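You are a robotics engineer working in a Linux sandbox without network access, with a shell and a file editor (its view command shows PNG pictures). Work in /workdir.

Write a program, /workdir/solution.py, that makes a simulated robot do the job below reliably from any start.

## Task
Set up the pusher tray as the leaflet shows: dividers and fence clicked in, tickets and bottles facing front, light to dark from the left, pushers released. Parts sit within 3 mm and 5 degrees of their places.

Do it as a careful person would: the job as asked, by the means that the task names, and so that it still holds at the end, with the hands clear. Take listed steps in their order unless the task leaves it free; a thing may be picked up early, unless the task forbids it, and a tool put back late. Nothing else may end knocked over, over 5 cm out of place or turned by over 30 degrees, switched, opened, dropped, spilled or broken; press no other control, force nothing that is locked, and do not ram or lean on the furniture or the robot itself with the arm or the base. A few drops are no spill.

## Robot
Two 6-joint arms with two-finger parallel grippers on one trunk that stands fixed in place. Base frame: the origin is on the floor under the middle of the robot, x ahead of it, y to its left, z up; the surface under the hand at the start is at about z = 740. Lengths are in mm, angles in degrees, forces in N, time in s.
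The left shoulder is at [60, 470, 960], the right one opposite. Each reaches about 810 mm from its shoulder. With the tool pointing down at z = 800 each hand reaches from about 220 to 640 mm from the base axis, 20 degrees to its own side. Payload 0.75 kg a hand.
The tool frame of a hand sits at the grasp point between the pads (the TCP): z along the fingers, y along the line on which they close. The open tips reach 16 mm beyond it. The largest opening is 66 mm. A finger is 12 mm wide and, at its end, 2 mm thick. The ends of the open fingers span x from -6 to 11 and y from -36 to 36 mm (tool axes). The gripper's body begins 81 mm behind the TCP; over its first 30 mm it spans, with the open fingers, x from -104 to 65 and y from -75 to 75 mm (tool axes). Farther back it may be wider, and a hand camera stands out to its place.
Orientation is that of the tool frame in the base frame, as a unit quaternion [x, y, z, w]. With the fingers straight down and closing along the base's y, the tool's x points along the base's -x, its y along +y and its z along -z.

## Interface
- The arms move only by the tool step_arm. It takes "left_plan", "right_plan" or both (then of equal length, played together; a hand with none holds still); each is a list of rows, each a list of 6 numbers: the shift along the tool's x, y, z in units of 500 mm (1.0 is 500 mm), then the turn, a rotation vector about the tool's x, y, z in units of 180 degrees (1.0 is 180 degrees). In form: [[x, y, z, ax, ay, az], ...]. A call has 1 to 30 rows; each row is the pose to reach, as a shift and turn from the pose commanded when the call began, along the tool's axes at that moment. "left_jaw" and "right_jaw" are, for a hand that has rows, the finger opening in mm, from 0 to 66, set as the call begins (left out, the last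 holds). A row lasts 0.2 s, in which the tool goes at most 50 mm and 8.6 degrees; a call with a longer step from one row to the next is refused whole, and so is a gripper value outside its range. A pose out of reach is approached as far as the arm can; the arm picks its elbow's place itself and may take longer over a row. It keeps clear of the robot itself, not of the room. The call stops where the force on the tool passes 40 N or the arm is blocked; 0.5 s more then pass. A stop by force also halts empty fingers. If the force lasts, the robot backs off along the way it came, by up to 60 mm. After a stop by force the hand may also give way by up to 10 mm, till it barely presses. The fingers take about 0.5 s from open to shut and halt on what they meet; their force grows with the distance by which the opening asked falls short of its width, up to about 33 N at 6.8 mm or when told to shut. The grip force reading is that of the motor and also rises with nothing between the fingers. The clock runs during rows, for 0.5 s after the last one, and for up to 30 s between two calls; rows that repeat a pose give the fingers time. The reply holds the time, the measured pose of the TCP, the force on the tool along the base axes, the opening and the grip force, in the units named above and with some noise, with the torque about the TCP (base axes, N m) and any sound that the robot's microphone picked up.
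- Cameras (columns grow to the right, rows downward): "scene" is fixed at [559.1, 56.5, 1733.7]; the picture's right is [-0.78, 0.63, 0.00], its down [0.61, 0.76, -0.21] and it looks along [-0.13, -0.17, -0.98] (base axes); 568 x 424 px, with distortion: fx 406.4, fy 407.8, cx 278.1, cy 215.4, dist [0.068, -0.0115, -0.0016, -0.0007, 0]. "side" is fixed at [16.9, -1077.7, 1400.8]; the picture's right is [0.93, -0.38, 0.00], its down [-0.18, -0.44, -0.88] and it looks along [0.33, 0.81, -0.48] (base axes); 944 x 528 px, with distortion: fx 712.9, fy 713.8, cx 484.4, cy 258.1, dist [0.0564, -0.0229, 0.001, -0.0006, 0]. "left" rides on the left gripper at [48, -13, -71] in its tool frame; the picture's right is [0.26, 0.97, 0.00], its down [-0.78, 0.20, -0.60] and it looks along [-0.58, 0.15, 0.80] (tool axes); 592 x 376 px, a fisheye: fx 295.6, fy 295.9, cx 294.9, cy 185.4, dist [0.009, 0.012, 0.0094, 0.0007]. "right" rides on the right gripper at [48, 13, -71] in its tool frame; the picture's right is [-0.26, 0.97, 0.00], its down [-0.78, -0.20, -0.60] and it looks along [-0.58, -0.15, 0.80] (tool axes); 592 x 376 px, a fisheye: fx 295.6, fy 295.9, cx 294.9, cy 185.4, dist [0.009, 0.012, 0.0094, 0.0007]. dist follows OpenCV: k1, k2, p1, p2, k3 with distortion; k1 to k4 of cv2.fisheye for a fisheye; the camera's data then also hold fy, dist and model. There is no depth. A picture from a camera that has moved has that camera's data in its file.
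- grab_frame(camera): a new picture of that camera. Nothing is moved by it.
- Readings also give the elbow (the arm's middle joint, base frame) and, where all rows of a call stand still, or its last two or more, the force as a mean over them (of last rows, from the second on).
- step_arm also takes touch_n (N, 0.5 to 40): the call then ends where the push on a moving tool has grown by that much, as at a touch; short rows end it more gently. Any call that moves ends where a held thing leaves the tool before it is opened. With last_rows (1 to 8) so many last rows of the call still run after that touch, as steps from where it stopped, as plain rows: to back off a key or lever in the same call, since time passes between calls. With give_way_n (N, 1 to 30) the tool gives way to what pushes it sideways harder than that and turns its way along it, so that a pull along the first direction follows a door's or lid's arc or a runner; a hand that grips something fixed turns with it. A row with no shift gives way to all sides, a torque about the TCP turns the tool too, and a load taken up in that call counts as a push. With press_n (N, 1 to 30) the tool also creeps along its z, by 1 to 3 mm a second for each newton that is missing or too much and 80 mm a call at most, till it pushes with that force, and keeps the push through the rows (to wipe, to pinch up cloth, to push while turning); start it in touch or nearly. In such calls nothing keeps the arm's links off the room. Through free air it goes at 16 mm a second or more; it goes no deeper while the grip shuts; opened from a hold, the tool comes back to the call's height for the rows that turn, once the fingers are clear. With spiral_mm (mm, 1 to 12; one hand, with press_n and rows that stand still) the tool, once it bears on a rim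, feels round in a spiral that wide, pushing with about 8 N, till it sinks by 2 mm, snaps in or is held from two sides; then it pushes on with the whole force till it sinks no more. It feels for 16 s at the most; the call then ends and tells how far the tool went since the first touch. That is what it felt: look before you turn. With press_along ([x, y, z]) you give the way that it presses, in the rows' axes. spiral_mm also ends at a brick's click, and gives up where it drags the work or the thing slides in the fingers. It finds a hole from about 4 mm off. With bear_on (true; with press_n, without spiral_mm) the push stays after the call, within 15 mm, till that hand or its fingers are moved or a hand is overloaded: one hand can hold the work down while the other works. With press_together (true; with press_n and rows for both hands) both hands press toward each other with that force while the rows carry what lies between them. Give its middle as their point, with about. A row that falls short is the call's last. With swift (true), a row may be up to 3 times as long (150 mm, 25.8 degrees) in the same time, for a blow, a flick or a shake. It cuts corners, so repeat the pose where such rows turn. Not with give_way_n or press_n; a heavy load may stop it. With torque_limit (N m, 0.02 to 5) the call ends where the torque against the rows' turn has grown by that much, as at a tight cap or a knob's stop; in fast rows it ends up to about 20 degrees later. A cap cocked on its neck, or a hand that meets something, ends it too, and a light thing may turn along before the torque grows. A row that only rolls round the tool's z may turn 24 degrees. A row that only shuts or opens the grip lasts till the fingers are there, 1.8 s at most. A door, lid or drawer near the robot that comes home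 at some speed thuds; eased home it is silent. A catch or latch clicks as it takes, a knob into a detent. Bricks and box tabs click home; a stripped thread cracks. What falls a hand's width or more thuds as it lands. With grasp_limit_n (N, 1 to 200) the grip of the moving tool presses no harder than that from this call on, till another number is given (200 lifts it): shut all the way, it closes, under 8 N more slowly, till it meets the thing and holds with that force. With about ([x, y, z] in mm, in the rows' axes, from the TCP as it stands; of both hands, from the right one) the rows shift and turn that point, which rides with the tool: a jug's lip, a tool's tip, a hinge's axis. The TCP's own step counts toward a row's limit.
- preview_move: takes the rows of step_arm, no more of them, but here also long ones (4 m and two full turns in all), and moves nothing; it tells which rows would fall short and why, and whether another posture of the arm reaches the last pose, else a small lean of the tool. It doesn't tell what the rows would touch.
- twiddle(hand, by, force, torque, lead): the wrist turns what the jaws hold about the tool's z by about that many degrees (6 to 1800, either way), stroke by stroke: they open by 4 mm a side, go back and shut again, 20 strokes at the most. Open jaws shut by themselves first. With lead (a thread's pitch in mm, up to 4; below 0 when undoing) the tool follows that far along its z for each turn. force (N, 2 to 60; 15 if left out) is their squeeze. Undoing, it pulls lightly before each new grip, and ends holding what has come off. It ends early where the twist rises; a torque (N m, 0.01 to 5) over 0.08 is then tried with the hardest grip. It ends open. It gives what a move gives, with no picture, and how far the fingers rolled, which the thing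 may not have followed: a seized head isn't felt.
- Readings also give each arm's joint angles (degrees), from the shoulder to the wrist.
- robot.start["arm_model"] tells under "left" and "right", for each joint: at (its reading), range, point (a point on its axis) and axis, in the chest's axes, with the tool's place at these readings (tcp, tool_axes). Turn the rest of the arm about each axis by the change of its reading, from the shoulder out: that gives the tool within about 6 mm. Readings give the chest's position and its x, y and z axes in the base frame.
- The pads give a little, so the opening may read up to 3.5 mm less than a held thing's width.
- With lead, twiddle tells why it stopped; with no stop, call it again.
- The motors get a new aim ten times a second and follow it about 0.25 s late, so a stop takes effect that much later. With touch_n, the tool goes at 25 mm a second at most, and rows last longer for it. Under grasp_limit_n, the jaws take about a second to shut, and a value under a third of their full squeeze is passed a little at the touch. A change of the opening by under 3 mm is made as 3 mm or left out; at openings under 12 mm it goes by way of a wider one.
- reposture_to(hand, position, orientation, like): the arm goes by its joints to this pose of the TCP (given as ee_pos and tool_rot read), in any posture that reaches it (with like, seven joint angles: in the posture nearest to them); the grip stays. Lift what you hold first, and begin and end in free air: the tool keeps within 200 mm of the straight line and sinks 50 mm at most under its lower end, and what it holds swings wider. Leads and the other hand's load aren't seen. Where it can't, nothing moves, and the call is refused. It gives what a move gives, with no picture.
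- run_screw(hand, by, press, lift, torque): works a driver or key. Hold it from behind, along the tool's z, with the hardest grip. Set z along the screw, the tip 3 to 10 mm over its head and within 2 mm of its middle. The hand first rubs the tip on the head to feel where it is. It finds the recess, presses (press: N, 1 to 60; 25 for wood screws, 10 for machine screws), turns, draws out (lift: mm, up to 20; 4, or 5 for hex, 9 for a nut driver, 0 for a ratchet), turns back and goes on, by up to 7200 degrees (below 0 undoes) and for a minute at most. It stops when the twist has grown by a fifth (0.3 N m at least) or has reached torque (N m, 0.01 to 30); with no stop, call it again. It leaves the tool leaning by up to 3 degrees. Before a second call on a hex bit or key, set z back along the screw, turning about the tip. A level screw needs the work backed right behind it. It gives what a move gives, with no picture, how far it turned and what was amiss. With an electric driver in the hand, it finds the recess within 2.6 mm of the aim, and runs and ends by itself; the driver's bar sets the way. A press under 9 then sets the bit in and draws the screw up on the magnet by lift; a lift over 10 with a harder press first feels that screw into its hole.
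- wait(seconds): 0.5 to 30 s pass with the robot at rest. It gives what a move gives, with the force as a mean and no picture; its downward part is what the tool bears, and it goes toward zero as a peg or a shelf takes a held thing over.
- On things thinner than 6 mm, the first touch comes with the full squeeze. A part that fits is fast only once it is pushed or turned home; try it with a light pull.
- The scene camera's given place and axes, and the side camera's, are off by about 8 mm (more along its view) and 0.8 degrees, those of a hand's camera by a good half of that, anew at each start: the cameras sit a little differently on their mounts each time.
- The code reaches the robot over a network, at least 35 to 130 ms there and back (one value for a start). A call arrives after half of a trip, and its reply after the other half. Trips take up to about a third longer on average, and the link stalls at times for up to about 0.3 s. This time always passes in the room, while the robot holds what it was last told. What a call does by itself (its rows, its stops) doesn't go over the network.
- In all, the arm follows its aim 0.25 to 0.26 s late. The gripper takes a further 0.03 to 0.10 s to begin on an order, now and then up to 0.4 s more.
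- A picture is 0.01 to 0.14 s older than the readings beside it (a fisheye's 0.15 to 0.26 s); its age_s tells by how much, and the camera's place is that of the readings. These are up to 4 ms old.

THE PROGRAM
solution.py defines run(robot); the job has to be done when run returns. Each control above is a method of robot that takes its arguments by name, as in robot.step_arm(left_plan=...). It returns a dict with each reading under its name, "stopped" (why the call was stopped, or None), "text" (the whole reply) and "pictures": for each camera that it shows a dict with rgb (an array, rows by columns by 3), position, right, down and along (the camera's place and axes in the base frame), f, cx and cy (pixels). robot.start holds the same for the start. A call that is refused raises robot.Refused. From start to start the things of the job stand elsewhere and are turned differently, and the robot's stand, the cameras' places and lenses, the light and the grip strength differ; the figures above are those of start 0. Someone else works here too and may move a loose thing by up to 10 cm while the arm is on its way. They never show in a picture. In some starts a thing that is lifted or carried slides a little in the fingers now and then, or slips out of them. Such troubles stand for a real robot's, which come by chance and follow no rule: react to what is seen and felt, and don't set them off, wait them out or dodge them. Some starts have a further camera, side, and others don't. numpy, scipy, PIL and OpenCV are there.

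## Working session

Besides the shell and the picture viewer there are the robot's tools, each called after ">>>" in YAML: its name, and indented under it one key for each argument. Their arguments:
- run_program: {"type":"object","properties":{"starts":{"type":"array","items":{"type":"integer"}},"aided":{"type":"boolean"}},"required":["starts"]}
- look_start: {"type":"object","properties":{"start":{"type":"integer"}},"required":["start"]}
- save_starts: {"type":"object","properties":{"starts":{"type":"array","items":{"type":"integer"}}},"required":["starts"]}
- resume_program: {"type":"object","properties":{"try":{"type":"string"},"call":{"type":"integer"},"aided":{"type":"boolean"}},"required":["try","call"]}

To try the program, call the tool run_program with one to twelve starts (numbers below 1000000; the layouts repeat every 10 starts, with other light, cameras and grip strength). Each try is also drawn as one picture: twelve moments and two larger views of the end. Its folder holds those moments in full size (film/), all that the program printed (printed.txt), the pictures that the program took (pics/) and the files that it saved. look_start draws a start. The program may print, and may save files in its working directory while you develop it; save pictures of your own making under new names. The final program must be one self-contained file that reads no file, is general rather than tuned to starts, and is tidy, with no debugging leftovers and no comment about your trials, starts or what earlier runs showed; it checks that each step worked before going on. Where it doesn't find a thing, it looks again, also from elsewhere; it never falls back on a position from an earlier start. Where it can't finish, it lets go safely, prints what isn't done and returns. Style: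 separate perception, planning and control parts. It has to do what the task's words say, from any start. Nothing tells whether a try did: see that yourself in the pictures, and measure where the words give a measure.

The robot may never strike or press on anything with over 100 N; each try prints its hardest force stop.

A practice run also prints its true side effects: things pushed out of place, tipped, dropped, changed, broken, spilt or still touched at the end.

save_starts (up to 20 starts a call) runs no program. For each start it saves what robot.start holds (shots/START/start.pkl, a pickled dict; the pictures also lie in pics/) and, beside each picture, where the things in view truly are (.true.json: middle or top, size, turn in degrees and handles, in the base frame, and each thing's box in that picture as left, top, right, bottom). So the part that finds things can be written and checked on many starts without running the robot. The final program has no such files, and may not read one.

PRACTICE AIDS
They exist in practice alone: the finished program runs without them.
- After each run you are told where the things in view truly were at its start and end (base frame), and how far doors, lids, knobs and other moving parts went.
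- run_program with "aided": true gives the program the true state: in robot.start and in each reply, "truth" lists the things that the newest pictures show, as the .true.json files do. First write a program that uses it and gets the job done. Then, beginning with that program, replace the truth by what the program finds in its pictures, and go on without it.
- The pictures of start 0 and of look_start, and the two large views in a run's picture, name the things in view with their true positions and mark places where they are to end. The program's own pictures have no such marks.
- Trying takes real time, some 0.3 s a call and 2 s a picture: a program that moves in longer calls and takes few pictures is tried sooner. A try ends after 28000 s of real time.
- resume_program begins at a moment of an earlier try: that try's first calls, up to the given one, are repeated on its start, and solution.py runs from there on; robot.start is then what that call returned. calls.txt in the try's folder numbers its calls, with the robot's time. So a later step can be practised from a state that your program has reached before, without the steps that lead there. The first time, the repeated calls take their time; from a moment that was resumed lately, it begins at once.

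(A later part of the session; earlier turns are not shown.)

```bash
cd /workdir && cat src/f_scene.py
```

```text
# ======================================================================================
# Perception: what is known of the table
# ======================================================================================

SHADES = ("ivory", "tan", "cocoa")
COUNTS = {FENCE: 1, BOTTLE: 9, DIVIDER: 4, RACK: 1}
# For a search: the height of a kind over the table, the step between its yaws, and the least support.
SEARCHES = {FENCE: (0.0, 3, 0.3), BOTTLE: (0.0, 12, 0.26), DIVIDER: (0.0, 3, 0.22), RACK: (RACK_FLOOR, 3, 0.24),
            TICKET: (RACK_FLOOR, 10, 0.26)}
# Points of plain colour, each with the normal of its face.
COLOUR_SPOTS = {
    BOTTLE: np.array([[(x, y, BOTTLE_SHOULDER), UP] for x in (-6, 0, 6) for y in (-17, 17)] +
                     [[(side * x, side * y, z), (side * (x > 6), side * (x < 6), 0)] for side in (1, -1)
                      for x, y in ((12.3, 18), (12.3, -18), (-4, 22.1), (4, 22.1)) for z in (10, 23, 36, 50)], float),
    TICKET: np.array([[(x, y, z), (0, y / 1.7, 1)] for x in (-12, -4, 4, 12)
                      for y, z in ((0, 41), (-1.7, 35), (1.7, 35))], float)}
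TABLE_SOLID = (shift(z=TABLE), np.array([-2000.0, -2000.0, -100.0]), np.array([2000.0, 2000.0, 0.0]))
GONE = 0.22     # with a smaller share of its edges found, a thing is not there


class Label:
    """A white label, which a ticket has on its front and a bottle on its back.

    `spots` holds points on the label and plain points beside it, `normal` is that of their face,
    and `test` tells from the colours of both whether they show a label.
    """

    def __init__(self, spots, normal, test):
        self.spots, self.normal, self.test = np.array(spots, float), np.array(normal, float), test

    def squareness(self, place, eye):
        return unit(carry(inverse(place), eye) - self.spots.mean(axis=(0, 1))) @ self.normal


def warmth(colours):
    red, _, blue = colours.T
    return (red - blue) / (red + blue + 10)


LABELS = {
    TICKET: Label([[(x, -1.7, z) for x in np.linspace(-14, 14, 7) for z in heights]
                   for heights in ((18, 20, 22.5, 25), (31.5, 33, 35, 37))], (0, -1, 0),
                  lambda label, plain: warmth(plain).mean() - warmth(label).mean() > 0.07),
    BOTTLE: Label([[(12.3, y, z) for y in widths for z in np.linspace(11, 21, 7)]
                   for widths in ((-9, -3, 3, 9), (-19, -17.5, 17.5, 19))], (1, 0, 0),
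                  lambda label, plain: np.abs(label - plain.mean(axis=0)).mean() > 0.12 * (plain.mean() + 10))}


def upright(place, height):
    return flat_pose(place[0, 3], place[1, 3], height, yaw_of(place))


def near_views(views, point):
    return [view for view in views if norm(view.pose[:3, 3] - point) < 340]


def rim_redness(views, place):
    """How red the pictures are along the top of a rail, were it the fence."""
    rim = carry(place, [(x, 0, FENCE.high[2] - 2) for x in range(-70, 71, 10)])
    values = [sample(cv2.dilate(view.images["red"], np.ones((5, 5))), view.pixels(rim))[view.shows(view.pixels(rim))]
              for view in views]
    return np.median(np.concatenate(values + [[0]]))


def tilt_of(place):
    return np.degrees(np.arccos(np.clip(place[2, 2], -1, 1)))


def evidence(fit):
    """How strongly the pictures speak for a fitted pose."""
    return (fit.found - 0.45 * (fit.looked_for + 40)) / np.sqrt(fit.looked_for + 40)


class Thing:
    """A part to be put in.

    `slot` is set once it is in its place. A `lost` one is only known to have been at its pose. It is
    `faced` once its front is known, and `mixed` while it may have been taken for another of its kind.
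    """

    def __init__(self, shape, place):
        self.shape, self.pose = shape, place
        self.shade = self.colour = self.slot = None
        self.lost, self.faced, self.mixed = False, shape not in LABELS, False
        self.tried = []         # the hands and grasps that have not brought it to its place

    def __str__(self):
        return self.shape.name if self.shade is None else self.shade + " " + self.shape.name

    middle = property(lambda self: carry(self.pose, self.shape.middle))
    stands = property(lambda self: tilt_of(self.pose) < 45)

    def lose(self):
        self.lost, self.slot = True, None
        self.faced, self.mixed = self.shape not in LABELS, self.shape in LABELS


class Scene:
    """The tray and the parts, as last seen.

    `fixtures` are the boxes of the easel and the tickets' rack, and `holder` those of a hand that holds
    a part out to the other. `spots` are places where parts have stood, and `ledges` are the frames and
    half sizes of raised areas on which a part can come to lie.
    """

    def __init__(self, tray):
        self.tray, self.things, self.fixtures, self.holder, self.spots, self.ledges = tray, [], [], [], [], []
        self.parked, self.tray_shape = list(LANES), TRAY

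    def known(self, without=None):
        return [thing for thing in self.things if not thing.lost and thing is not without]

    def loose(self, shape=None):
        return [thing for thing in self.known() if thing.slot is None and shape in (None, thing.shape)]

    def lost(self):
        return [thing for thing in self.things if thing.lost]

    def solids(self, without=None):
        """All boxes that a hand or its load must not meet, but for those of a thing or of a lane's pusher."""
        tray = tray_shape([lane for lane in self.parked if lane != without]) if without in LANES else self.tray_shape
        return [TABLE_SOLID] + tray.solids(self.tray) + self.fixtures + self.holder + [
            box for thing in self.known(without) for box in thing.shape.solids(thing.pose)]

    def screens(self, without):
        """All boxes that can hide a thing. The tray's base doesn't hide the feet of rails in its grooves."""
        tray = self.tray_shape.screens(self.tray)[:None if without.shape in LABELS else -1]
        return tray + self.fixtures + self.holder + [
            box for thing in self.known(without) for box in thing.shape.screens(thing.pose)]

    def in_tray(self, thing):
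        return (np.abs(carry(inverse(self.tray), thing.middle)[:2]) < TRAY_HALF).all()

    def note_release(self, lane):
        """A lane's pusher is free, and has packed its bottles against the fence."""
        self.parked.remove(lane)
        self.tray_shape = tray_shape(self.parked)
        places = [(thing, inverse(self.tray) @ thing.pose) for thing in self.known() if thing.shape is BOTTLE]
        row = sorted((each for each in places if abs(each[1][1, 3] - lane) < 20), key=lambda each: each[1][0, 3])
        for (thing, _), x in zip(row, PACKED):
            thing.pose = self.tray @ shift(x, lane, TRAY_TOP)

    # ---------------------------------------------------------------- measuring

    def measure(self, views, thing, spread, reach=8, guess=None, whole=False):
        """Fit a thing's pose; the spread of a lying thing is taken along and about the room's axes."""
        guess = thing.pose if guess is None else guess
        about = None if tilt_of(guess) < 30 else pose(carry(guess, thing.shape.middle))
        shape = thing.shape.whole if whole or tilt_of(guess) > 10 else thing.shape
        return locate(views, shape, guess, spread, self.screens(thing), reach, about)

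    def measure_tray(self, views, without=None, guess=None, spread=(1.8, 1.8, 1.2, 0.4, 0.4, 0.5)):
        boxes = [box for thing in self.known(without) for box in thing.shape.screens(thing.pose)]
        return locate(views, self.tray_shape, self.tray if guess is None else guess, spread, boxes)

    def is_gone(self, views, thing):
        """Whether pictures from near by show the place of a thing well, and not the thing."""
        views = near_views(views, thing.middle)
        fit = self.measure(views, thing, (3, 3, 1.5, 0.5, 0.5, 3), 5)
        if fit.looked_for < (22 if thing.shape is TICKET else 55) or fit.share > GONE:
            return False
        return thing.shape is not BOTTLE or self.warm_share(views, thing, thing.pose) < 0.4

    def pusher_share(self, views, lane):
        """How well the pictures show a lane's pusher drawn back."""
        boxes = [box for thing in self.known() for box in thing.shape.screens(thing.pose)]
        place = self.measure_tray(views).pose @ shift(PUSHER_PARKED, lane, TRAY_TOP)
        return locate(views, PUSHER, place, (1.5, 0.7, 0.7, 0.2, 0.2, 0.2), boxes, 3).share

    def colours(self, view, thing, place, spots):
        """The colours at those spots of a thing that a picture shows."""
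        pixels = view.pixels(spots, place)
        hidden = hidden_by(self.screens(thing) + thing.shape.screens(place), view.pose[:3, 3], carry(place, spots))
        return sample(view.smooth, pixels)[view.shows(pixels) & ~hidden]

    def plain_colours(self, view, thing, place):
        """The colours that a picture shows of a thing's plain faces that are lit from above."""
        spots, normals = COLOUR_SPOTS[thing.shape].transpose(1, 0, 2)
        return self.colours(view, thing, place, spots[normals @ place[2, :3] > 0.6])

    def warm_share(self, views, thing, place):
        """The share of a thing's plain faces that have the warm colour of one of the shades."""
        warm = [warmth(colour) > 0.04 for view in views for colour in self.plain_colours(view, thing, place)
                if colour.min() < 235]
        return np.mean(warm) if warm else 0.5

    def has_colours(self, views, thing, place):
        """Whether the colours at a place are those of a thing's kind."""
        if thing.shape in (DIVIDER, FENCE):
            return (rim_redness(views, place) > 40) == (thing.shape is FENCE)
        return thing.shape is not BOTTLE or self.warm_share(views, thing, place) > 0.7

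    def read(self, views, thing):
        """The red of a thing's plain colour with its blue as a share of that, and whether it is known the
        right way round; None for what the pictures don't tell."""
        label, values, votes = LABELS[thing.shape], [], []
        for view in views:
            fit = self.measure([view], thing, (2, 2, 1, 0.3, 0.3, 1), 3)
            if fit.share > 0.3:
                values += list(self.plain_colours(view, thing, fit.pose))
                for flipped, place in enumerate((fit.pose, fit.pose @ spin(z=180))):
                    squareness = label.squareness(place, view.pose[:3, 3])
                    colours = [self.colours(view, thing, place, spots) for spots in label.spots]
                    if squareness > 0.35 and min(map(len, colours)) >= 18:
                        votes.append(squareness ** 2 * (1 if label.test(*colours) != flipped else -1))
        colour = np.median([(red, blue / (red + 1)) for red, _, blue in values], axis=0) if values else None
        return colour, sum(votes) > 0 if votes else None

    # ---------------------------------------------------------------- taking stock

    def search(self, views, shape, centre, half, most):
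        """Poses at which things of a kind stand that are not known yet, with their support."""
        height, step, least = SEARCHES[shape]
        places = likely_places(views, shape, shift(*centre, TABLE + height), half, np.arange(-180, 0, step),
                               most + 3, taken=self.solids()[1:])
        places = [(upright(locate(views, shape, place, (5, 5, 1, 0.5, 0.5, 4), reach=5).pose, TABLE + height), support)
                  for place, support in places if support > least]
        return [each for each in places if self.has_colours(views, Thing(shape, each[0]), each[0])]

    def take_stock(self, sweeps):
        """Find all parts in sets of pictures, each with the middle and half size of what it shows; tells what lacks."""
        views = [view for each, _, _ in sweeps for view in each]
        board, support = likely_places(views, BOARD, shift(620, -50, TABLE), (150, 220), np.arange(-16, 17, 2), 1,
                                       5.0, 3.0, rest=BOARD_LEAN)[0]
        self.things, self.fixtures, lacking = [], BOARD.solids(board) if support > 0.25 else [], []
        for shape, count in COUNTS.items():
            found = [each for views, centre, half in sweeps for each in self.search(views, shape, centre, half, count)]
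            kept = []
            for place, _ in sorted(found, key=lambda each: -each[1]):
                if len(kept) < count and all(norm((place - other)[:2, 3]) > 20 for other in kept):
                    kept.append(place)
            lacking += [shape.name] * (count - len(kept))
            if shape is RACK:
                self.fixtures += [(place, *RACK_BOX) for place in kept]
                self.ledges = [(place @ shift(z=RACK_BOX[1][2]), RACK_BOX[1][:2] + 10) for place in kept]
                shape, kept = TICKET, [place @ shift(x) for place in kept for x in RACK_PLACES]
            self.things += [Thing(shape, place @ spin(z=180 * (shape is BOTTLE and place[0, 0] < 0))) for place in kept]
        for thing in self.things:
            spread = (3, 3, 1, 0.5, 0.5, 8 if thing.shape is BOTTLE else 1.5)
            thing.pose = upright(self.measure(views, thing, spread, 5).pose, thing.pose[2, 3])
        self.spots = [thing.pose[:2, 3] for thing in self.things]
        return lacking

    def sort_shades(self, views):
        """Name the shades: the palest third is ivory, and the brighter half of the rest is tan."""
        for shape in LABELS:
            things = self.loose(shape)
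            for thing in things:
                thing.colour, as_known = self.read(views, thing)
                thing.faced = bool(as_known)
            if any(thing.colour is None for thing in things):
                return False
            third = len(things) // 3
            things.sort(key=lambda thing: -thing.colour[0] * thing.colour[1] ** 2)
            things[third:] = sorted(things[third:], key=lambda thing: -thing.colour[0])
            for rank, thing in enumerate(things):
                thing.shade = SHADES[rank // third]
        return True

    def identify(self, views, thing):
        """Make sure of a thing's front, and of which of the mixed things it is."""
        colour, as_known = self.read(views, thing)
        if as_known is False:
            thing.pose = thing.pose @ spin(z=180)
        if thing.mixed and colour is not None:
            twin = min((other for other in self.things if other.mixed and other.shape is thing.shape),
                       key=lambda other: norm(np.log(other.colour / colour) * (1, 2)))
            thing.shade, thing.colour, twin.shade, twin.colour = twin.shade, twin.colour, thing.shade, thing.colour
        thing.faced, thing.mixed = True, False

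    # ---------------------------------------------------------------- after a mishap

    def move_tray(self, place):
        for thing in filter(self.in_tray, self.known()):
            thing.pose = place @ inverse(self.tray) @ thing.pose
        self.tray = place

    def review_tray(self, views):
        """Follow the tray, with what is in it, if it has been moved."""
        views = near_views(views, self.tray[:3, 3])
        fit = self.measure_tray(views)
        if fit.looked_for > 250 and fit.share < 0.45:
            guess = likely_places(views, self.tray_shape, self.tray, (130, 130), np.arange(-45, 46, 3), 1, 4.0, 3.0)
            other = locate(views, self.tray_shape, guess[0][0], (6, 6, 1, 0.3, 0.3, 3), reach=12)
            fit = other if other.share > fit.share + 0.1 else fit
        if fit.share > 0.4 and np.abs(as_six(inverse(self.tray) @ upright(fit.pose, TABLE))).max() > 3.5:
            self.move_tray(upright(fit.pose, TABLE))

    def review(self, views):
        """Note as lost what the pictures should show and don't. Rails that have clicked in are fast."""
        self.review_tray(views)
        for thing in self.known():
            if (thing.slot is None or thing.shape in LABELS) and self.is_gone(views, thing):
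                thing.lose()

    def find_again(self, views, thing, centre, half):
        """Look for a lost thing, standing or lying, on the table, the rack and the tray."""
        shape, step = thing.shape, SEARCHES[thing.shape][1]
        raised = self.ledges + [(self.tray @ shift(z=floor), TRAY_HALF) for floor in (TRAY_TOP, 50.0)]
        areas = [(shift(*centre, TABLE), half)] + [area for area in raised
                                                   if norm(area[0][:2, 3] - centre) < 140 + norm(half)]
        fits = []
        for (frame, size), rest in itertools.product(areas, shape.rests):
            standing = rest is shape.rests[0] and shape is not TICKET
            for place, support in likely_places(views, shape if standing else shape.whole, frame, size,
                                                np.arange(-180, 0 if standing else 180, step), 2, 4.0, 2.2,
                                                self.solids()[1:] if shape is not TICKET else (), rest):
                if support > 0.1:
                    fits.append(self.measure(views, thing, (5, 5, 4, 8, 8, 6), 12, place, not standing))
        fits = [fit for fit in fits if evidence(fit) > 0 and self.has_colours(views, thing, fit.pose)
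                and all(norm(carry(fit.pose, shape.middle) - other.middle) > 12 for other in self.known())]
        if fits:
            thing.pose, thing.lost = self.likeliest_twin(views, thing, max(fits, key=evidence).pose), False

    def likeliest_twin(self, views, thing, place):
        """Of the poses that look like the given one, that in which a thing has least turned its length."""
        places = [place @ twin for twin in thing.shape.twins]
        if thing.shape is TICKET:
            fits = [self.measure(views, thing, (2, 2, 2, 3, 3, 3), 3, each, True) for each in places]
            places = [fit.pose for fit in fits if evidence(fit) > max(map(evidence, fits)) - 0.8]
        place = max(places, key=lambda each: each[:3, 0] @ thing.pose[:3, 0] + 2 * each[2, 2])
        return upright(place, place[2, 3]) if tilt_of(place) < 5 else place
```

```bash
cd /workdir && cat src/g_plan.py
```

```text
# ======================================================================================
# Planning: places in the tray, grasps and routes
# ======================================================================================

class Slot:
    """A place in the tray's frame. A part is lowered into it from the height `rim`, `behind` mm behind it."""

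    def __init__(self, name, shape, place, shade=None, rim=TRAY_TOP, behind=0.0):
        self.name, self.shape, self.place, self.shade, self.rim, self.behind = name, shape, place, shade, rim, behind
        self.clicks = shape in (DIVIDER, FENCE)
        self.play = 2.0 if self.clicks else 6.5     # a part that stops less than this too high is in

    def hover(self, over=8.0):
        """Shift from the place to where the part hangs before it is lowered."""
        return shift(self.behind, 0, self.rim + over - self.place[2, 3])


GROOVE_FLOOR, TICKET_FLOOR = 12.0, 6.0
ROWS = (-61.0, -33.0, -5.0)
DIVIDER_SLOTS = [Slot("divider %d" % (i + 1), DIVIDER, shift(17, y, GROOVE_FLOOR))
                 for i, y in enumerate((78, 26, -26, -78))]
FENCE_SLOT = Slot("fence", FENCE, flat_pose(-77.3, 0, GROOVE_FLOOR, -90))
TICKET_SLOTS = [Slot(shade + " ticket", TICKET, flat_pose(-99.3, lane, TICKET_FLOOR, -90), shade)
                for shade, lane in zip(SHADES, LANES)]
BOTTLE_SLOTS = [Slot("%s bottle %d" % (shade, i + 1), BOTTLE, shift(row, lane, TRAY_TOP), shade, 50.0, 14.0)
                for i, row in enumerate(ROWS) for shade, lane in zip(SHADES, LANES)]
# In the leaflet's order. The dividers go in from the right, so that the left grooves can serve for a change of hands.
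SLOTS = DIVIDER_SLOTS[::-1] + [FENCE_SLOT] + TICKET_SLOTS[::-1] + BOTTLE_SLOTS
STOPOVERS = DIVIDER_SLOTS + TICKET_SLOTS + [Slot("lane", BOTTLE, shift(42, lane, TRAY_TOP), rim=50.0) for lane in LANES]

# Height of the grasp point on each kind, and the opening of the fingers that leaves it free.
GRASP_HEIGHT = {DIVIDER: 36.0, FENCE: 45.0, TICKET: 45.0, BOTTLE: 93.0}
JAW = {DIVIDER: 16.0, FENCE: 16.0, TICKET: 10.0, BOTTLE: 34.0}
WIDE = 66.0
OVER_ALL = TABLE + 145      # from here up, the tool clears whatever stands on the table
BODY_BOXES = ((-36, -75, -111), (36, 75, -81)), ((36, -26, -92), (66, 26, -65)), ((-125, -45, -150), (-30, 45, -105))
BODY_POINTS = np.concatenate([hull_points(box_corners(*box), 14.0) for box in BODY_BOXES])
FINGER_POINTS = np.concatenate([hull_points(hull, 5.0) for hull in FINGER_HULLS])


def gripper_points(opening):
    """Points on the fingers, the gripper's body, its camera and its bracket, in the tool's frame."""
    return np.concatenate([BODY_POINTS] + [finger_points(FINGER_POINTS, opening, side) for side in (1, -1)])


def extent(hand, opening=None):
    """Points on a hand's gripper and on what it holds."""
    points = gripper_points(max(hand.opening, opening or 0))
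    return np.concatenate([points, carry(inverse(hand.grasp), hand.load.shape.skin)]) if hand.load else points


def clearance(points, solids, enough=30.0):
    """The least distance of points from boxes, or less than zero if they are inside one."""
    least, first, last = enough, points.min(axis=0), points.max(axis=0)
    for frame, low, high in solids:
        middle, half = carry(frame, (low + high) / 2), np.abs(frame[:3, :3]) @ (high - low) / 2
        if np.maximum(first - middle - half, middle - half - last).max() < least:
            local = (points - frame[:3, 3]) @ frame[:3, :3]
            beyond = np.maximum(low - local, local - high)
            deepest = np.maximum(np.maximum(beyond[:, 0], beyond[:, 1]), beyond[:, 2])
            near = deepest < least
            if near.any():
                least = min(least, (np.linalg.norm(np.maximum(beyond[near], 0), axis=1) + np.minimum(deepest[near], 0)).min())
    return least


def leg_clearance(hand, first, last, points, solids):
    """The clearance of points in the tool's frame on a hand's straight way between two poses."""
    start, end = (hand.posture(tool, -25.0) for tool in (first, last))
    if start is None or end is None:
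        return -np.inf
    count = 2 + int(norm((last - first)[:3, 3]) / 12 + np.abs(end - start).max() / 6)
    return clearance(np.concatenate([carry(tool, points) for _, tool in hand.way(start, end, count)] +
                                    [carry(first, points)]), solids)


def heading_of(tool):
    """The way that the camera looks out from under the gripper."""
    return np.degrees(np.arctan2(-tool[0, 1], tool[1, 1]))


def pitch_of(tool):
    return np.degrees(np.arctan2(-tool[2, 0], -tool[2, 2]))


class Grasp:
    """A pose of the tool in a thing's frame, with a cost and the opening that leaves the thing free."""

    def __init__(self, cost, tool, jaw, on_cap=False):
        self.cost, self.tool, self.jaw, self.on_cap = cost, tool, jaw, on_cap

    def squared(self, tool):
        """The grasp that a pose of the tool becomes as the shutting fingers draw the thing into their middle."""
        closing = unit(tool[:3, 1] * (1, 1, 0)) if self.on_cap else self.tool[:3, 1]
        rotation = turn(np.degrees(np.cross(tool[:3, 1], closing))) @ tool[:3, :3]
        middle = np.zeros(3) if self.on_cap else self.tool[:3, 3]
        return pose(tool[:3, 3] - closing * (closing @ (tool[:3, 3] - middle)), rotation)


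def top_grasps(shape):
    """Grasps of a thing that stands."""
    height, jaw = GRASP_HEIGHT[shape], JAW[shape]
    for pitch in range(0, 50, 5):
        cost = (pitch / 30) ** 2
        if shape is BOTTLE:
            for heading in range(-180, 180, 10):
                yield Grasp(cost + (heading / 25) ** 2, pointing(0, 0, height, heading, pitch), jaw, True)
        else:
            for heading in (0, 180):
                for along in (0,) if shape is TICKET else (0, -10, -20, -30, 10, 20):
                    yield Grasp(cost + (along / 12) ** 2, spin(z=heading) @ pointing(along, 0, height, 0, pitch), jaw)


def slanted_grasps(shape):
    """Grasps of a bottle that lies: by its body, or by its cap."""
    back = shift(-2.7, 0, -10)
    for pitch in (*range(-135, -20, 15), *range(30, 140, 15)) if shape is BOTTLE else ():
        cost = ((abs(pitch) - 50) / 25) ** 2
        for heading, half in zip((0, 90, 180, 270), 2 * BOTTLE_HALF[::-1]):
            for height in (48, 36):
                yield Grasp(cost + (48 - height) / 12, pointing(0, 0, height, heading, pitch) @ back, 2 * half + 12)
        for heading in range(0, 360, 15):
            yield Grasp(cost + 4, pointing(0, 0, 78, heading, pitch) @ back, JAW[BOTTLE], True)


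def strain(hand, tool):
    """A cost that grows as the arm nears its full stretch or the hand turns back on it; None beyond that."""
    toward = tool[:3, 3] - hand.links.shoulder
    twist = abs(wrap(heading_of(tool) - np.degrees(np.arctan2(toward[1], toward[0]))))
    stretch = hand.links.stretch(shift(z=35) @ tool)
    if twist > 140 or stretch > LONGEST_STRETCH + 10:
        return None
    return (max(stretch - 540, 0) / 25) ** 2 + (twist / 110) ** 4


def crowding(room):
    """A cost for the room that is left round the gripper."""
    return (max(8 - room, 0) / 5) ** 2 + 20 * (room < 1)


def staleness(thing, hand, grasp):
    """A cost for trying again what has failed."""
    return 2.5 * sum(hand is other and norm(as_six(inverse(grasp.tool) @ tool)) < 9 for other, tool in thing.tried)


class Transfer:
    """A hand takes a thing by a grasp to a place in the tray's frame: in a slot, or else on the table."""

    def __init__(self, cost, hand, thing, grasp, slot, place):
        self.cost, self.hand, self.thing, self.grasp, self.slot, self.place = cost, hand, thing, grasp, slot, place


def direct_transfer(hands, scene, thing, start, slot):
    """The best way for one hand to take a standing thing from a pose to a slot, or None."""
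    places = [slot.place] + [slot.place @ spin(z=180)] * (thing.shape in (DIVIDER, FENCE))
    options = []
    for hand, place, grasp in itertools.product(hands, places, top_grasps(thing.shape)):
        strains = [strain(hand, end @ grasp.tool) for end in (start, scene.tray @ place)]
        if None not in strains:
            options.append(Transfer(grasp.cost + sum(strains) + staleness(thing, hand, grasp), hand, thing, grasp, slot, place))
    solids, points, best = scene.solids(thing), gripper_points(JAW[thing.shape]), None
    for option in sorted(options, key=lambda each: each.cost):
        if best and option.cost > best.cost:
            break
        tool = option.grasp.tool
        ends = [start @ tool, scene.tray @ option.place @ tool]
        if option.hand.reaches(*ends, shift(z=35) @ ends[0], scene.tray @ slot.hover(20) @ option.place @ tool):
            option.cost += sum(crowding(clearance(carry(end, points), solids)) for end in ends)
            best = option if best is None or option.cost < best.cost else best
    return best


def access(hand, place, grasp, solids):
    """The cost of coming down to a thing's grasp, or None if the hand can't."""
    tool = place @ grasp.tool
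    cost = strain(hand, tool)
    if cost is None or not hand.reaches(tool, shift(z=40) @ tool):
        return None
    points = carry(tool, gripper_points(grasp.jaw))
    room = clearance(np.concatenate([points + (0, 0, rise) for rise in (0, 20, 40, 70)]), solids)
    return cost + crowding(room) + (hand.posture(tool)[3] / 60) ** 2 if room > 1 else None


def table_transfers(hands, scene, thing, start, rest):
    """Ways to take a lying thing from a pose to a free spot of the table, where it rests as given; best first."""
    solids, takes = scene.solids(thing), []
    for hand, grasp in itertools.product(hands, slanted_grasps(thing.shape)):
        tool = start @ grasp.tool
        if abs(tool[2, 1]) < 0.3 and tool[2, 2] < -0.45 and (rest @ grasp.tool)[2, 2] < 0.01:
            cost = access(hand, start, grasp, solids)
            if cost is not None:
                takes.append((grasp.cost + cost + (tool[2, 1] / 0.15) ** 2 + staleness(thing, hand, grasp), hand, grasp))
    takes.sort(key=lambda take: take[0])
    spots = [shift(*spot, TABLE) for spot in scene.spots]
    options = []
    for spot, yaw in itertools.product(spots, range(0, 360, 20)):
        place = spot @ spin(z=yaw) @ rest
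        if clearance(carry(place, thing.shape.skin), solids[1:]) > 25:
            way = norm(turn_vector(inverse(start) @ place)) / 90 + norm((spot - scene.tray)[:2, 3]) / 100
            options += [(cost + way, hand, grasp, place) for cost, hand, grasp in takes[:10]]
    ready = []
    for cost, hand, grasp, place in sorted(options, key=lambda option: option[0]):
        while ready and ready[0].cost < cost:
            yield ready.pop(0)
        last = access(hand, place, grasp, solids)
        if last is not None:
            ready.append(Transfer(cost + last, hand, thing, grasp, None, inverse(scene.tray) @ place))
            ready.sort(key=lambda each: each.cost)
    yield from ready


def plan_righting(hands, scene, thing):
    """The next move that stands a fallen thing up: at once, or after laying it where it is easier to grasp."""
    def standing_up(start):
        return next(table_transfers(hands, scene, thing, start, thing.shape.rests[0]), None)

    best = standing_up(thing.pose)
    if best is None or best.cost > 11:
        side = max((rest @ spin(z=flip) for rest in thing.shape.rests[1:] for flip in (0, 180)),
                   key=lambda rest: rest[2, :3] @ thing.pose[2, :3])
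        tried = []
        for first in table_transfers(hands, scene, thing, thing.pose, side):
            place = scene.tray @ first.place
            if all(norm(turn_vector(inverse(place) @ other)) > 30 for other in tried):
                tried.append(place)
                second = standing_up(place)
                if second and second.cost < (best.cost - 3 if best else 11):
                    return first
    return best


def plan_transfer(hands, scene, thing, slot):
    """The next move that brings a thing to a slot: there at once, or to where it can be grasped anew."""
    best = direct_transfer(hands, scene, thing, thing.pose, slot)
    taken = [slot] + [other.slot for other in scene.things]
    for stop in STOPOVERS if best is None or best.cost > 10 else ():
        if stop.shape is thing.shape and stop not in taken and norm((scene.tray @ stop.place - thing.pose)[:2, 3]) > 9:
            first = direct_transfer(hands, scene, thing, thing.pose, stop)
            second = first and direct_transfer(hands, scene, thing, scene.tray @ stop.place, slot)
            if second:
                first.cost += second.cost + 6
                best = first if best is None or first.cost < best.cost else best
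    return best


def open_slots(scene):
    """The empty slots of the leaflet's present step; a lane is filled from the front."""
    empty = [slot for slot in SLOTS if all(thing.slot is not slot for thing in scene.things)]
    step = [slot for slot in empty if slot.shape is empty[0].shape]
    return [slot for i, slot in enumerate(step)
            if slot.shape is not BOTTLE or all(other.shade != slot.shade for other in step[:i])]


def choose_transfer(hands, scene):
    """The next move toward an open slot, and that slot. Near things go first, and those that have fallen last."""
    slots = open_slots(scene)
    for slot in slots:
        goal = scene.tray @ slot.place
        options = [plan_transfer(hands, scene, thing, slot) for thing in scene.loose(slot.shape)
                   if thing.shade == slot.shade and thing.stands]
        if any(options):
            return min(filter(None, options), key=lambda each: each.cost + norm((each.thing.pose - goal)[:2, 3]) / 25), slot
    options = [plan_righting(hands, scene, thing) for thing in scene.loose(slots[0].shape) if not thing.stands]
    if not any(options):
        raise Trouble("no hand can bring a part to the place of the " + slots[0].name)
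    return min(filter(None, options), key=lambda each: each.cost), None


def pusher_grasp(x, lane, pitch, lean):
    """Pose of the tool in the tray's frame that holds a pusher by its side edges, with its face at x."""
    return shift(x + PUSHER_THICK / 2, lane, TRAY_TOP + PUSHER_TOP - 6) @ spin(x=lean) @ \
        pointing(0, 0, 0, 0, pitch) @ shift(-2.7, 0, -10)


def pusher_jaw(lean):
    """The opening of the fingers that leaves a pusher free."""
    return 2 * PUSHER_HALF + 7 + 0.2 * abs(lean)


def plan_release(hands, scene, lane):
    """Hand, lean, first pitch, and last place and pitch, to lead a pusher as near to its bottles as can be."""
    solids, options = scene.solids(without=lane), []
    for hand, size in itertools.product(hands, range(0, 30, 5)):
        lean = -hand.sign * size

        def room(x, pitch, spare):
            tool = scene.tray @ pusher_grasp(x, lane, pitch, lean)
            if not hand.reaches(tool, shift(z=20) @ tool):
                return -np.inf
            return clearance(carry(tool, gripper_points(pusher_jaw(lean) + spare)), solids)

        first = next((pitch for pitch in range(-5, 45, 5) if room(PUSHER_PARKED, pitch, 0) > -np.inf), None)
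        if first is not None:
            x, last = next(((x, pitch) for x in range(16, 62, 3) for pitch in range(first, -15, -5)
                            if room(x, pitch, 0) > 2.5), (62, first))
            cost = x / 8 + (size / 14) ** 2 + ((first - last) / 15) ** 2 + crowding(room(PUSHER_PARKED, first, 4))
            options.append((cost, hand, lean, first, x, last))
    if not options:
        raise Trouble("no hand reaches a pusher")
    return min(options, key=lambda option: option[0])[1:]


def within_reach(hand, goal):
    """The goal itself, or the nearest pose on the line through the shoulder that the hand reaches."""
    inward = unit((hand.links.shoulder - goal[:3, 3]) * (1, 1, 0))
    for step in sorted(range(-120, 300, 4), key=abs):
        near = shift(*(step * inward)) @ goal
        if hand.reaches(near, margin=2.0):
            return near
    raise Trouble("the %s hand cannot get near %s" % (hand.side, np.round(goal[:3, 3])))


def at_height(tool, height):
    return shift(z=height - tool[2, 3]) @ tool


def standoff(hand, tool, points, solids, up=75.0):
    """A clear pose behind and over the given one, from which the camera shows what lies under that."""
    back = turn((0, 0, heading_of(tool))) @ (-35 - 2 * pitch_of(tool), 0, 0)
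    for rise in np.arange(up, 260, 12):
        post = within_reach(hand, shift(*back[:2], rise) @ tool)
        if clearance(carry(post, points), solids) > 16:
            break
    return post


def plan_route(hand, start, end, points, solids, room=14.0):
    """Poses that lead to the end: straight, with that much room, or else up, across and down."""
    if leg_clearance(hand, start, end, points, solids) > room:
        return [end]
    lowest = min(start[2, 3], end[2, 3])
    for height in np.arange(lowest, lowest + 300, 10):
        corners = [within_reach(hand, at_height(tool, height)) if height > tool[2, 3] + 1 else tool
                   for tool in (start, end)]
        if leg_clearance(hand, *corners, points, solids) > 13:
            return [corner for corner in corners if corner is not start and corner is not end] + [end]
    raise Trouble("the %s hand has no clear way" % hand.side)


def parking(hand):
    return pointing(330, hand.sign * 400, 1060)


# The middle and the half size of the part of the table that each hand looks after.
HALVES = {"left": (np.array([440.0, 190.0]), (230, 220)), "right": (np.array([440.0, -270.0]), (230, 220))}


def survey_poses(hand, variant):
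    """Poses from which a hand's camera shows its half of the table; each variant looks from elsewhere."""
    y = 190 if hand.side == "left" else -300
    poses = [pointing(200, y, 950), pointing(290, y, 1020, 0, -10), pointing(390, y, 1040, 0, -10),
             pointing(490, y, 1020), pointing(360, y + hand.sign * 130, 1000, -90 * hand.sign)]
    ahead, inward, rise, roll = ((0, 0, 0, 0), (25, 60, 10, 20), (10, -50, -20, -20), (40, 110, -30, 0))[variant % 4]
    return [within_reach(hand, shift(ahead, -hand.sign * inward, rise) @ each @ spin(z=roll)) for each in poses]


def aimed(hand, target, bearing, slant, distance, roll=0.0):
    """Pose of the tool whose camera looks at a point from a distance, with the point clear of the fingers."""
    return pointing(*target, bearing, slant) @ spin(z=roll) @ shift(z=-distance) @ spin(y=20) @ pose(-hand.mount[:3, 3])


def plan_reading(hands, scene, thing):
    """A hand, and a pose from which it sees the front or the back of a thing squarely; None if there is none."""
    label, solids, screens, options = LABELS[thing.shape], scene.solids(), scene.screens(thing), []
    for hand, flip, aside, slant, distance in itertools.product(hands, (0, 180), (0, -30, 30, -55, 55), (30, 40, 50),
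                                                                (160, 220)):
        place = thing.pose @ spin(z=flip)
        spots, inward = carry(place, label.spots.reshape(-1, 3)), -place[:3, :3] @ label.normal
        tool = aimed(hand, spots.mean(axis=0), np.degrees(np.arctan2(inward[1], inward[0])) + aside, slant, distance)
        eye, cost = (tool @ hand.mount)[:3, 3], strain(hand, tool)
        if cost is not None and label.squareness(place, eye) > 0.4 and not hidden_by(screens, eye, spots).any():
            options.append((cost + distance / 100 - 5 * label.squareness(place, eye), hand, tool))
    return next(((hand, tool) for _, hand, tool in sorted(options, key=lambda option: option[0])
                 if hand.reaches(tool, margin=5.0) and clearance(carry(tool, gripper_points(WIDE)), solids) > 18), None)


def overview_poses(hand, target, count):
    """Poses that show a point from postures as unlike as can be, in a handy order."""
    toward = target - hand.links.shoulder
    ahead = np.degrees(np.arctan2(toward[1], toward[0]))
    tools, postures = [], []
    for bearing, slant, distance, roll in itertools.product(range(-40, 41, 20), (8, 25, 42), (230, 290),
                                                            range(-70, 71, 35)):
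        tool = aimed(hand, target, ahead + bearing, slant, distance, roll)
        if tool[2, 3] > OVER_ALL and tool[0, 3] < 520 and tool[2, 2] < -0.8 and tool[0, 2] > -0.25:
            angles = hand.posture(tool, 15.0)
            if angles is not None and angles[4] > 30:
                tools.append(tool)
                postures.append(angles * (2, 1, 1, 1, 1, 0.6))
    if not tools:
        return []
    apart = np.linalg.norm(np.array(postures)[:, None] - np.array(postures), axis=2)
    chosen = [int(apart.sum(axis=1).argmin())]
    while len(chosen) < min(count, len(tools)):
        chosen.append(int(apart[:, chosen].min(axis=1).argmax()))
    order = [chosen.pop(0)]
    while chosen:
        order.append(chosen.pop(int(apart[order[-1], chosen].argmin())))
    return [tools[i] for i in order]
```

```bash
cd /workdir && cat src/h_hand.py; cat dev/job.py
```

```text
# ======================================================================================
# Control: moving one hand
# ======================================================================================

JOINT_STIFFNESS = np.array([1.8, 3.8, 3.8, 1.0, 1.0, 0.47])      # N m per degree
# Degrees by which each joint gives under the weights at the elbow, the wrist and the tool, at 500 mm from its axis.
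JOINT_SAG = np.array([[0, 0, 0], [0.8, 0.9, 0.05], [0, 0.79, 0.22], [0, 0, 1.44], [0, 0, 0.9], [0, 0, 0]])
SHORTEST_STRETCH, LONGEST_STRETCH = 190.0, 584.0                  # from the shoulder to the wrist
BASE_ROOM = 100.0                                                 # kept between the gripper and the arm's first axis
EMPTY = 0.8                                                       # the opening of shut, empty fingers is less
ROW_UNITS = np.array([500.0] * 3 + [180.0] * 3)


class Trouble(Exception):
    """A step did not work out."""


class Hand:
    """One arm with its gripper and camera. Poses are true ones, as far as the calibration knows.

    The joints are soft and have friction: each trails its command by a lag, which lies at one end
    of a band while the joint moves. The commands given here lead the wanted angles by that lag.
    """

    def __init__(self, robot, side):
        self.robot, self.side = robot, side
        self.sign = 1 if side == "left" else -1
        self.read_links = Linkage(robot.start["arm_model"][side], pose(robot.start["chest position"]))
        self.links = self.read_links
        self.mount = MOUNTS[side]
        self.take(robot.start)
        self.commanded = self.angles.copy()
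        self.bias = np.zeros(6)
        self.heard = ""
        self.load = self.grasp = None       # the thing held, and the tool's pose in its frame

    def take(self, reply):
        """Take over the readings of a reply."""
        angles = np.array(reply[self.side + "_joint angles"], float)[self.read_links.moving]
        tool, rates = self.read_links.rates(angles)
        miss = np.array(reply[self.side + "_ee_pos"]) - tool[:3, 3]
        self.angles = angles + rates[:3].T @ np.linalg.solve(rates[:3] @ rates[:3].T + 25 * np.eye(3), miss)
        self.opening = reply[self.side + "_gripper_width"]

    @property
    def tool(self):
        return self.links.forward(self.angles)

    def lead(self, angles, senses):
        """The command that brings the joints to these angles, as they turn in the given senses."""
        tool, points, axes = self.read_links.chain(angles)
        weights = np.array([points[2], points[4], tool[:3, 3]])
        moments = np.einsum("jwk,jk->jw", np.cross(weights - points[:, None], DOWN), axes) / 500
        play = np.array([0.27, 0.11 + 0.69 * abs(moments[1, 1]), 0.41, 0.05, 0.09, 0.25])
        return angles + self.bias - (JOINT_SAG * moments).sum(axis=1) + senses * play

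    def posture(self, goal, margin=0.0):
        """Joint angles for a pose of the tool, with the elbow up and the wrist bent down; None if there are none."""
        if self.links.stretch(goal) > LONGEST_STRETCH + 25:
            return None
        angles = self.links.estimate(goal)
        return angles if self.allowed(angles, margin) else None

    def allowed(self, angles, margin=0.0):
        low, high = self.read_links.limits.T
        if (angles < low + 3).any() or (angles > high - 3).any() or abs(angles[3]) > 100 or angles[4] < 12:
            return False
        tool = self.read_links.forward(angles)
        off_base = np.hypot(*(carry(tool, BODY_POINTS) - self.read_links.shoulder)[:, :2].T).min()
        return (SHORTEST_STRETCH + margin < self.read_links.stretch(tool) < LONGEST_STRETCH - margin
                and off_base > BASE_ROOM + margin)

    def reaches(self, *goals, margin=0.0):
        return all(self.posture(goal, margin) is not None for goal in goals)

    def way(self, start, end, count):
        """Steps between two postures, each as evenly spaced joint angles and a pose on the tool's straight line."""
        first, last = self.links.forward(start)[:3, 3], self.links.forward(end)[:3, 3]
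        for part in np.arange(1, count + 1) / count:
            angles = start + part * (end - start)
            yield angles, pose(first + part * (last - first), self.links.forward(angles)[:3, :3])

    def course(self, goals, pace):
        """Joint angles, one set for a row, that lead the tool along straight lines through the goals."""
        course, start = [], self.angles
        for goal in goals:
            end = self.posture(goal, -4.0)
            if end is None:
                raise Trouble("the %s hand cannot reach %s" % (self.side, np.round(goal[:3, 3])))
            end = self.links.solve(goal, end)
            count = int(max(1, np.ceil(norm((goal - self.links.forward(start))[:3, 3]) / pace),
                            np.ceil(np.abs(end - start).max() / min(7.0, 1.0 + pace / 4))))
            for midway, tool in self.way(start, end, count):
                angles = self.links.solve(tool, midway)
                course.append(angles if self.allowed(angles, -6.0) else midway)
            start = end
        return course

    def send(self, commands, jaw=None, hold=1, **options):
        """Play joint commands as rows."""
        aims, last = [], self.commanded
        for command in commands:
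            step = as_six(inverse(self.read_links.forward(last)) @ self.read_links.forward(command))
            count = int(max(1, np.ceil(norm(step[:3]) / 46), np.ceil(norm(step[3:]) / 8.0)))
            aims += [last + (command - last) * part / count for part in range(1, count + 1)]
            last = command
        aims += [last] * hold
        while aims:
            back = inverse(self.read_links.forward(self.commanded))
            steps = [as_six(back @ self.read_links.forward(aim)) for aim in aims[:30]]
            count = next((i for i, step in enumerate(steps) if i and norm(step[3:]) > 150), len(steps))
            options[self.side + "_plan"] = [(step / ROW_UNITS).tolist() for step in steps[:count]]
            if jaw is not None:
                options[self.side + "_jaw"] = float(jaw)
            reply = self.robot.step_arm(**options)
            self.take(reply)
            self.heard += " ".join(str(value) for key, value in reply.items() if "sound" in key or "heard" in key)
            self.commanded, aims = aims[count - 1], aims[count:]
            if reply["stopped"]:
                if "measured one" in reply["text"]:
                    self.commanded = self.angles.copy()
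                raise Trouble("the %s arm was stopped: %s" % (self.side, reply["stopped"]))
            if "out of reach" in reply["text"]:
                self.commanded = self.lead(self.angles, 0)
                raise Trouble("the %s arm fell short" % self.side)
            if self.load and self.opening < EMPTY:
                raise Trouble("the %s hand has lost the %s" % (self.side, self.load))

    def follow(self, course, jaw=None, hold=2, free=True, **options):
        """Lead the joints through a course of angles. `free` says that nothing else holds the tool back."""
        steps = np.diff([self.angles] + course, axis=0)
        travel = np.abs(steps).sum(axis=0)
        senses = np.sign(steps) * (travel > 0.06)
        self.send([self.lead(angles, sense) for angles, sense in zip(course, senses)], jaw, hold, **options)
        if free:
            if norm((self.tool - self.links.forward(course[-1]))[:3, 3]) > 15:
                raise Trouble("the %s hand is held back" % self.side)
            self.bias += 0.06 * np.abs(senses[-1]) * (self.commanded - self.lead(self.angles, senses[-1]))

    def move(self, *goals, pace=35.0, jaw=None, within=None, **options):
        """Go through the goals; with `within`, correct the last pose till it is that near (mm)."""
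        self.follow(self.course(goals, pace), jaw, **options)
        for _ in range(4 if within else 0):
            if self.miss(goals[-1]) > within:
                self.follow(self.course(goals[-1:], 10.0), **options)

    def miss(self, goal):
        """How far the tool is off a pose, in mm; height counts less, and a degree as a mm."""
        tool = self.tool
        return norm(np.r_[(tool - goal)[:3, 3] * (1, 1, 0.4), turn_vector(inverse(goal) @ tool)])

    def press(self, force, hold=2):
        """Press down with a force (N) on what the tool touches."""
        torque = np.degrees(self.links.rates(self.angles)[1][:3].T @ (0, 0, -force)) / 1000
        command = self.lead(self.angles, np.tanh(torque / 0.2)) + torque / JOINT_STIFFNESS
        self.send(np.linspace(self.commanded, command, 4)[1:], hold=hold)

    def grip(self, opening, rows=3, **options):
        self.send([], opening, rows, **options)

    def settle_in(self, goal):
        """Go to a pose by the robot's own means, after which its commanded pose is known exactly."""
        angles = self.posture(goal)
        aim = self.read_links.forward(angles)
        like = np.zeros(7)
        like[self.read_links.moving] = angles
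        self.take(self.robot.reposture_to(hand=self.side, position=aim[:3, 3].tolist(), like=like.tolist(),
                                          orientation=Rotation.from_matrix(aim[:3, :3]).as_quat().tolist()))
        self.commanded = angles

    def look(self, masked=True):
        view = View(self.robot.grab_frame(camera=self.side)["pictures"][self.side])
        view.pose = self.tool @ self.mount
        if masked:
            view.blocked = finger_mask(view, self.mount, self.opening)
        return view


import pickle, sys, traceback, zlib, base64, time, io
np.set_printoptions(precision=2,suppress=True,linewidth=200)
QUIET=True
_SH=dict(TRAY=TRAY,PUSHER=PUSHER,TICKET=TICKET,BOTTLE=BOTTLE,DIVIDER=DIVIDER,FENCE=FENCE)
def _ids():
    d={'shape '+k:v for k,v in _SH.items()}
    d.update({'slot %d'%i:s for i,s in enumerate(SLOTS+STOPOVERS)});return d
def freeze(o):
    ids={id(v):k for k,v in _ids().items()};memo={}
    def f(x):
        if id(x) in ids: return ('@id',ids[id(x)])
        if isinstance(x,Rec) or type(x).__name__=='Robot': return ('@robot',)
        if isinstance(x,View): return None
        if isinstance(x,Shape): return ('@tray',)
        if type(x).__name__ in('Job','Hand','Linkage','Scene','Thing','Transfer','Slot','Grasp'):
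            if id(x) in memo: return ('@ref',memo[id(x)])
            memo[id(x)]=len(memo);n=memo[id(x)];return ('@obj',n,type(x).__name__,{k:f(v) for k,v in x.__dict__.items()})
        if isinstance(x,list): return [f(v) for v in x]
        if isinstance(x,tuple): return ('@tuple',[f(v) for v in x])
        if isinstance(x,dict): return ('@dict',[(f(k),f(v)) for k,v in x.items()])
        return x
    return zlib.compress(pickle.dumps(f(o)))
def thaw(b,robot=None):
    ids=_ids();memo={}
    def f(x):
        if isinstance(x,list): return [f(v) for v in x]
        if isinstance(x,tuple) and x and isinstance(x[0],str):
            if x[0]=='@tuple': return tuple(f(v) for v in x[1])
            if x[0]=='@id': return ids[x[1]]
            if x[0]=='@robot': return robot
            if x[0]=='@tray': return None
            if x[0]=='@ref': return memo[x[1]]
            if x[0]=='@dict': return {f(k):f(v) for k,v in x[1]}
            if x[0]=='@obj':
                c=globals()[x[2]];o=memo[x[1]]=c.__new__(c);o.__dict__.update({k:f(v) for k,v in x[3].items()})
                if x[2]=='Scene' and o.tray_shape is None:o.tray_shape=tray_shape(o.parked)
                return o
        return x
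    return f(pickle.loads(zlib.decompress(b)))
class Rec:
    def __init__(s,robot,n=0):
        s.r=robot;s.start=robot.start;s.Refused=robot.Refused;s.n=n;s.log=[];s.notes=[];s.hands=[]
    def __getattr__(s,name):
        if name.startswith('__'): raise AttributeError(name)
        f=getattr(s.r,name)
        def g(**k):
            o=f(**k);s.n+=1
            d={a:b for a,b in o.items() if a not in('pictures','text')}
            fr=sys._getframe(1);st=[]
            while fr and len(st)<9: st.append(fr.f_code.co_name);fr=fr.f_back
            d['stack']=st
            if o.get('stopped'): d['text']=o['text']
            if name=='grab_frame':
                d['pic']={a:b for a,b in o['pictures'][k['camera']].items() if a!='rgb'}
                for h in s.hands:
                    if h.side==k['camera']: d.update(tool=h.tool,mount=h.mount,opening=h.opening,angles=h.angles)
            else: d.pop('truth',None)
            s.log.append((s.n,name,k,d))
            return o
        return g
    def note(s,tag,**k): s.notes.append((s.n,tag,k))
    def save(s): pickle.dump(({a:b for a,b in s.start.items() if a!='pictures'},s.log,s.notes),open('log.pkl','wb'))
_run=run
def run(robot):
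    global locate,print
    rec=Rec(robot);loc=locate;pr=print
    def locate(views,shape,guess,spread,*a,**k):
        f=loc(views,shape,guess,spread,*a,**k);fr=sys._getframe(1)
        rec.note('fit',shape=shape.name,by=(fr.f_code.co_name,fr.f_back.f_code.co_name),guess=guess,pose=f.pose,share=f.share,n=f.looked_for,views=len(views));return f
    def print(*a):
        rec.note('print',text=' '.join(map(str,a)));pr(rec.n,' '.join(map(str,a))[:110])
    def wrapm(cls,name,before=None,after=None):
        m=getattr(cls,name,None)
        if m is None:return
        def w(self,*a,**k):
            if before:before(self,*a)
            r=m(self,*a,**k)
            if after:after(self,r,*a,**k)
            return r
        setattr(cls,name,w)
    init=Job.__init__
    def new(self,r):
        if 'RESUME' in globals(): rec.n=RESUME[0];self.__dict__.update(thaw(base64.b64decode(RESUME[1]),rec).__dict__)
        else: init(self,r)
        rec.hands=self.hands;rec.job=self
    Job.__init__=new
    wrapm(Job,'advance',lambda j:rec.note('check '+open_slots(j.scene)[0].name,state=freeze(j)))
    wrapm(Job,'recover',lambda j:rec.note('check recover %d'%j.troubles,state=freeze(j)))
    wrapm(Job,'inspect',lambda j:rec.note('check inspect',state=freeze(j)))
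    wrapm(Job,'identify',lambda j,t:rec.note('identify',thing=str(t),pose=t.pose))
    wrapm(Scene,'find_again',None,lambda s,r,v,t,*a:print('find',t,'LOST' if t.lost else (t.middle.round(),round(tilt_of(t.pose)),round(yaw_of(t.pose)))))
    wrapm(Job,'survey',lambda j:rec.note('check survey',state=freeze(j)))
    wrapm(Job,'release',lambda j,l,*a:rec.note('check pusher %d'%l,state=freeze(j)))
    wrapm(Job,'pick',lambda j,t,*a:rec.note('pick',side=t.hand.side,thing=str(t.thing),pose=t.thing.pose,grasp=t.grasp.tool,slot=t.slot.name if t.slot else 'table',place=t.place,cost=t.cost))
    wrapm(Hand,'take',None,lambda h,r,*a,**k:rec.log and rec.log[-1][3].update(tool=h.tool))
    wrapm(Job,'lower',None,lambda j,r,h,s,*a,**k:r<(6.5 if s.clicks else 4) or print('high',s.name,round(r,1)))
    wrapm(Hand,'move',None,lambda h,r,*a,**k:rec.log[-1][3].update(goal=a[-1]))
    t0=time.process_time();global MOST_TROUBLES;MOST_TROUBLES=globals().get('DEV_TROUBLES',4)
    try: (experiment if 'experiment' in globals() else _run)(rec)
    except Exception: pr(rec.n,traceback.format_exc()[-500:])
    try: rec.note('check end',state=freeze(rec.job))
    except Exception: pass
    pr('calls',rec.n,'cpu',round(time.process_time()-t0))
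    rec.save()
```

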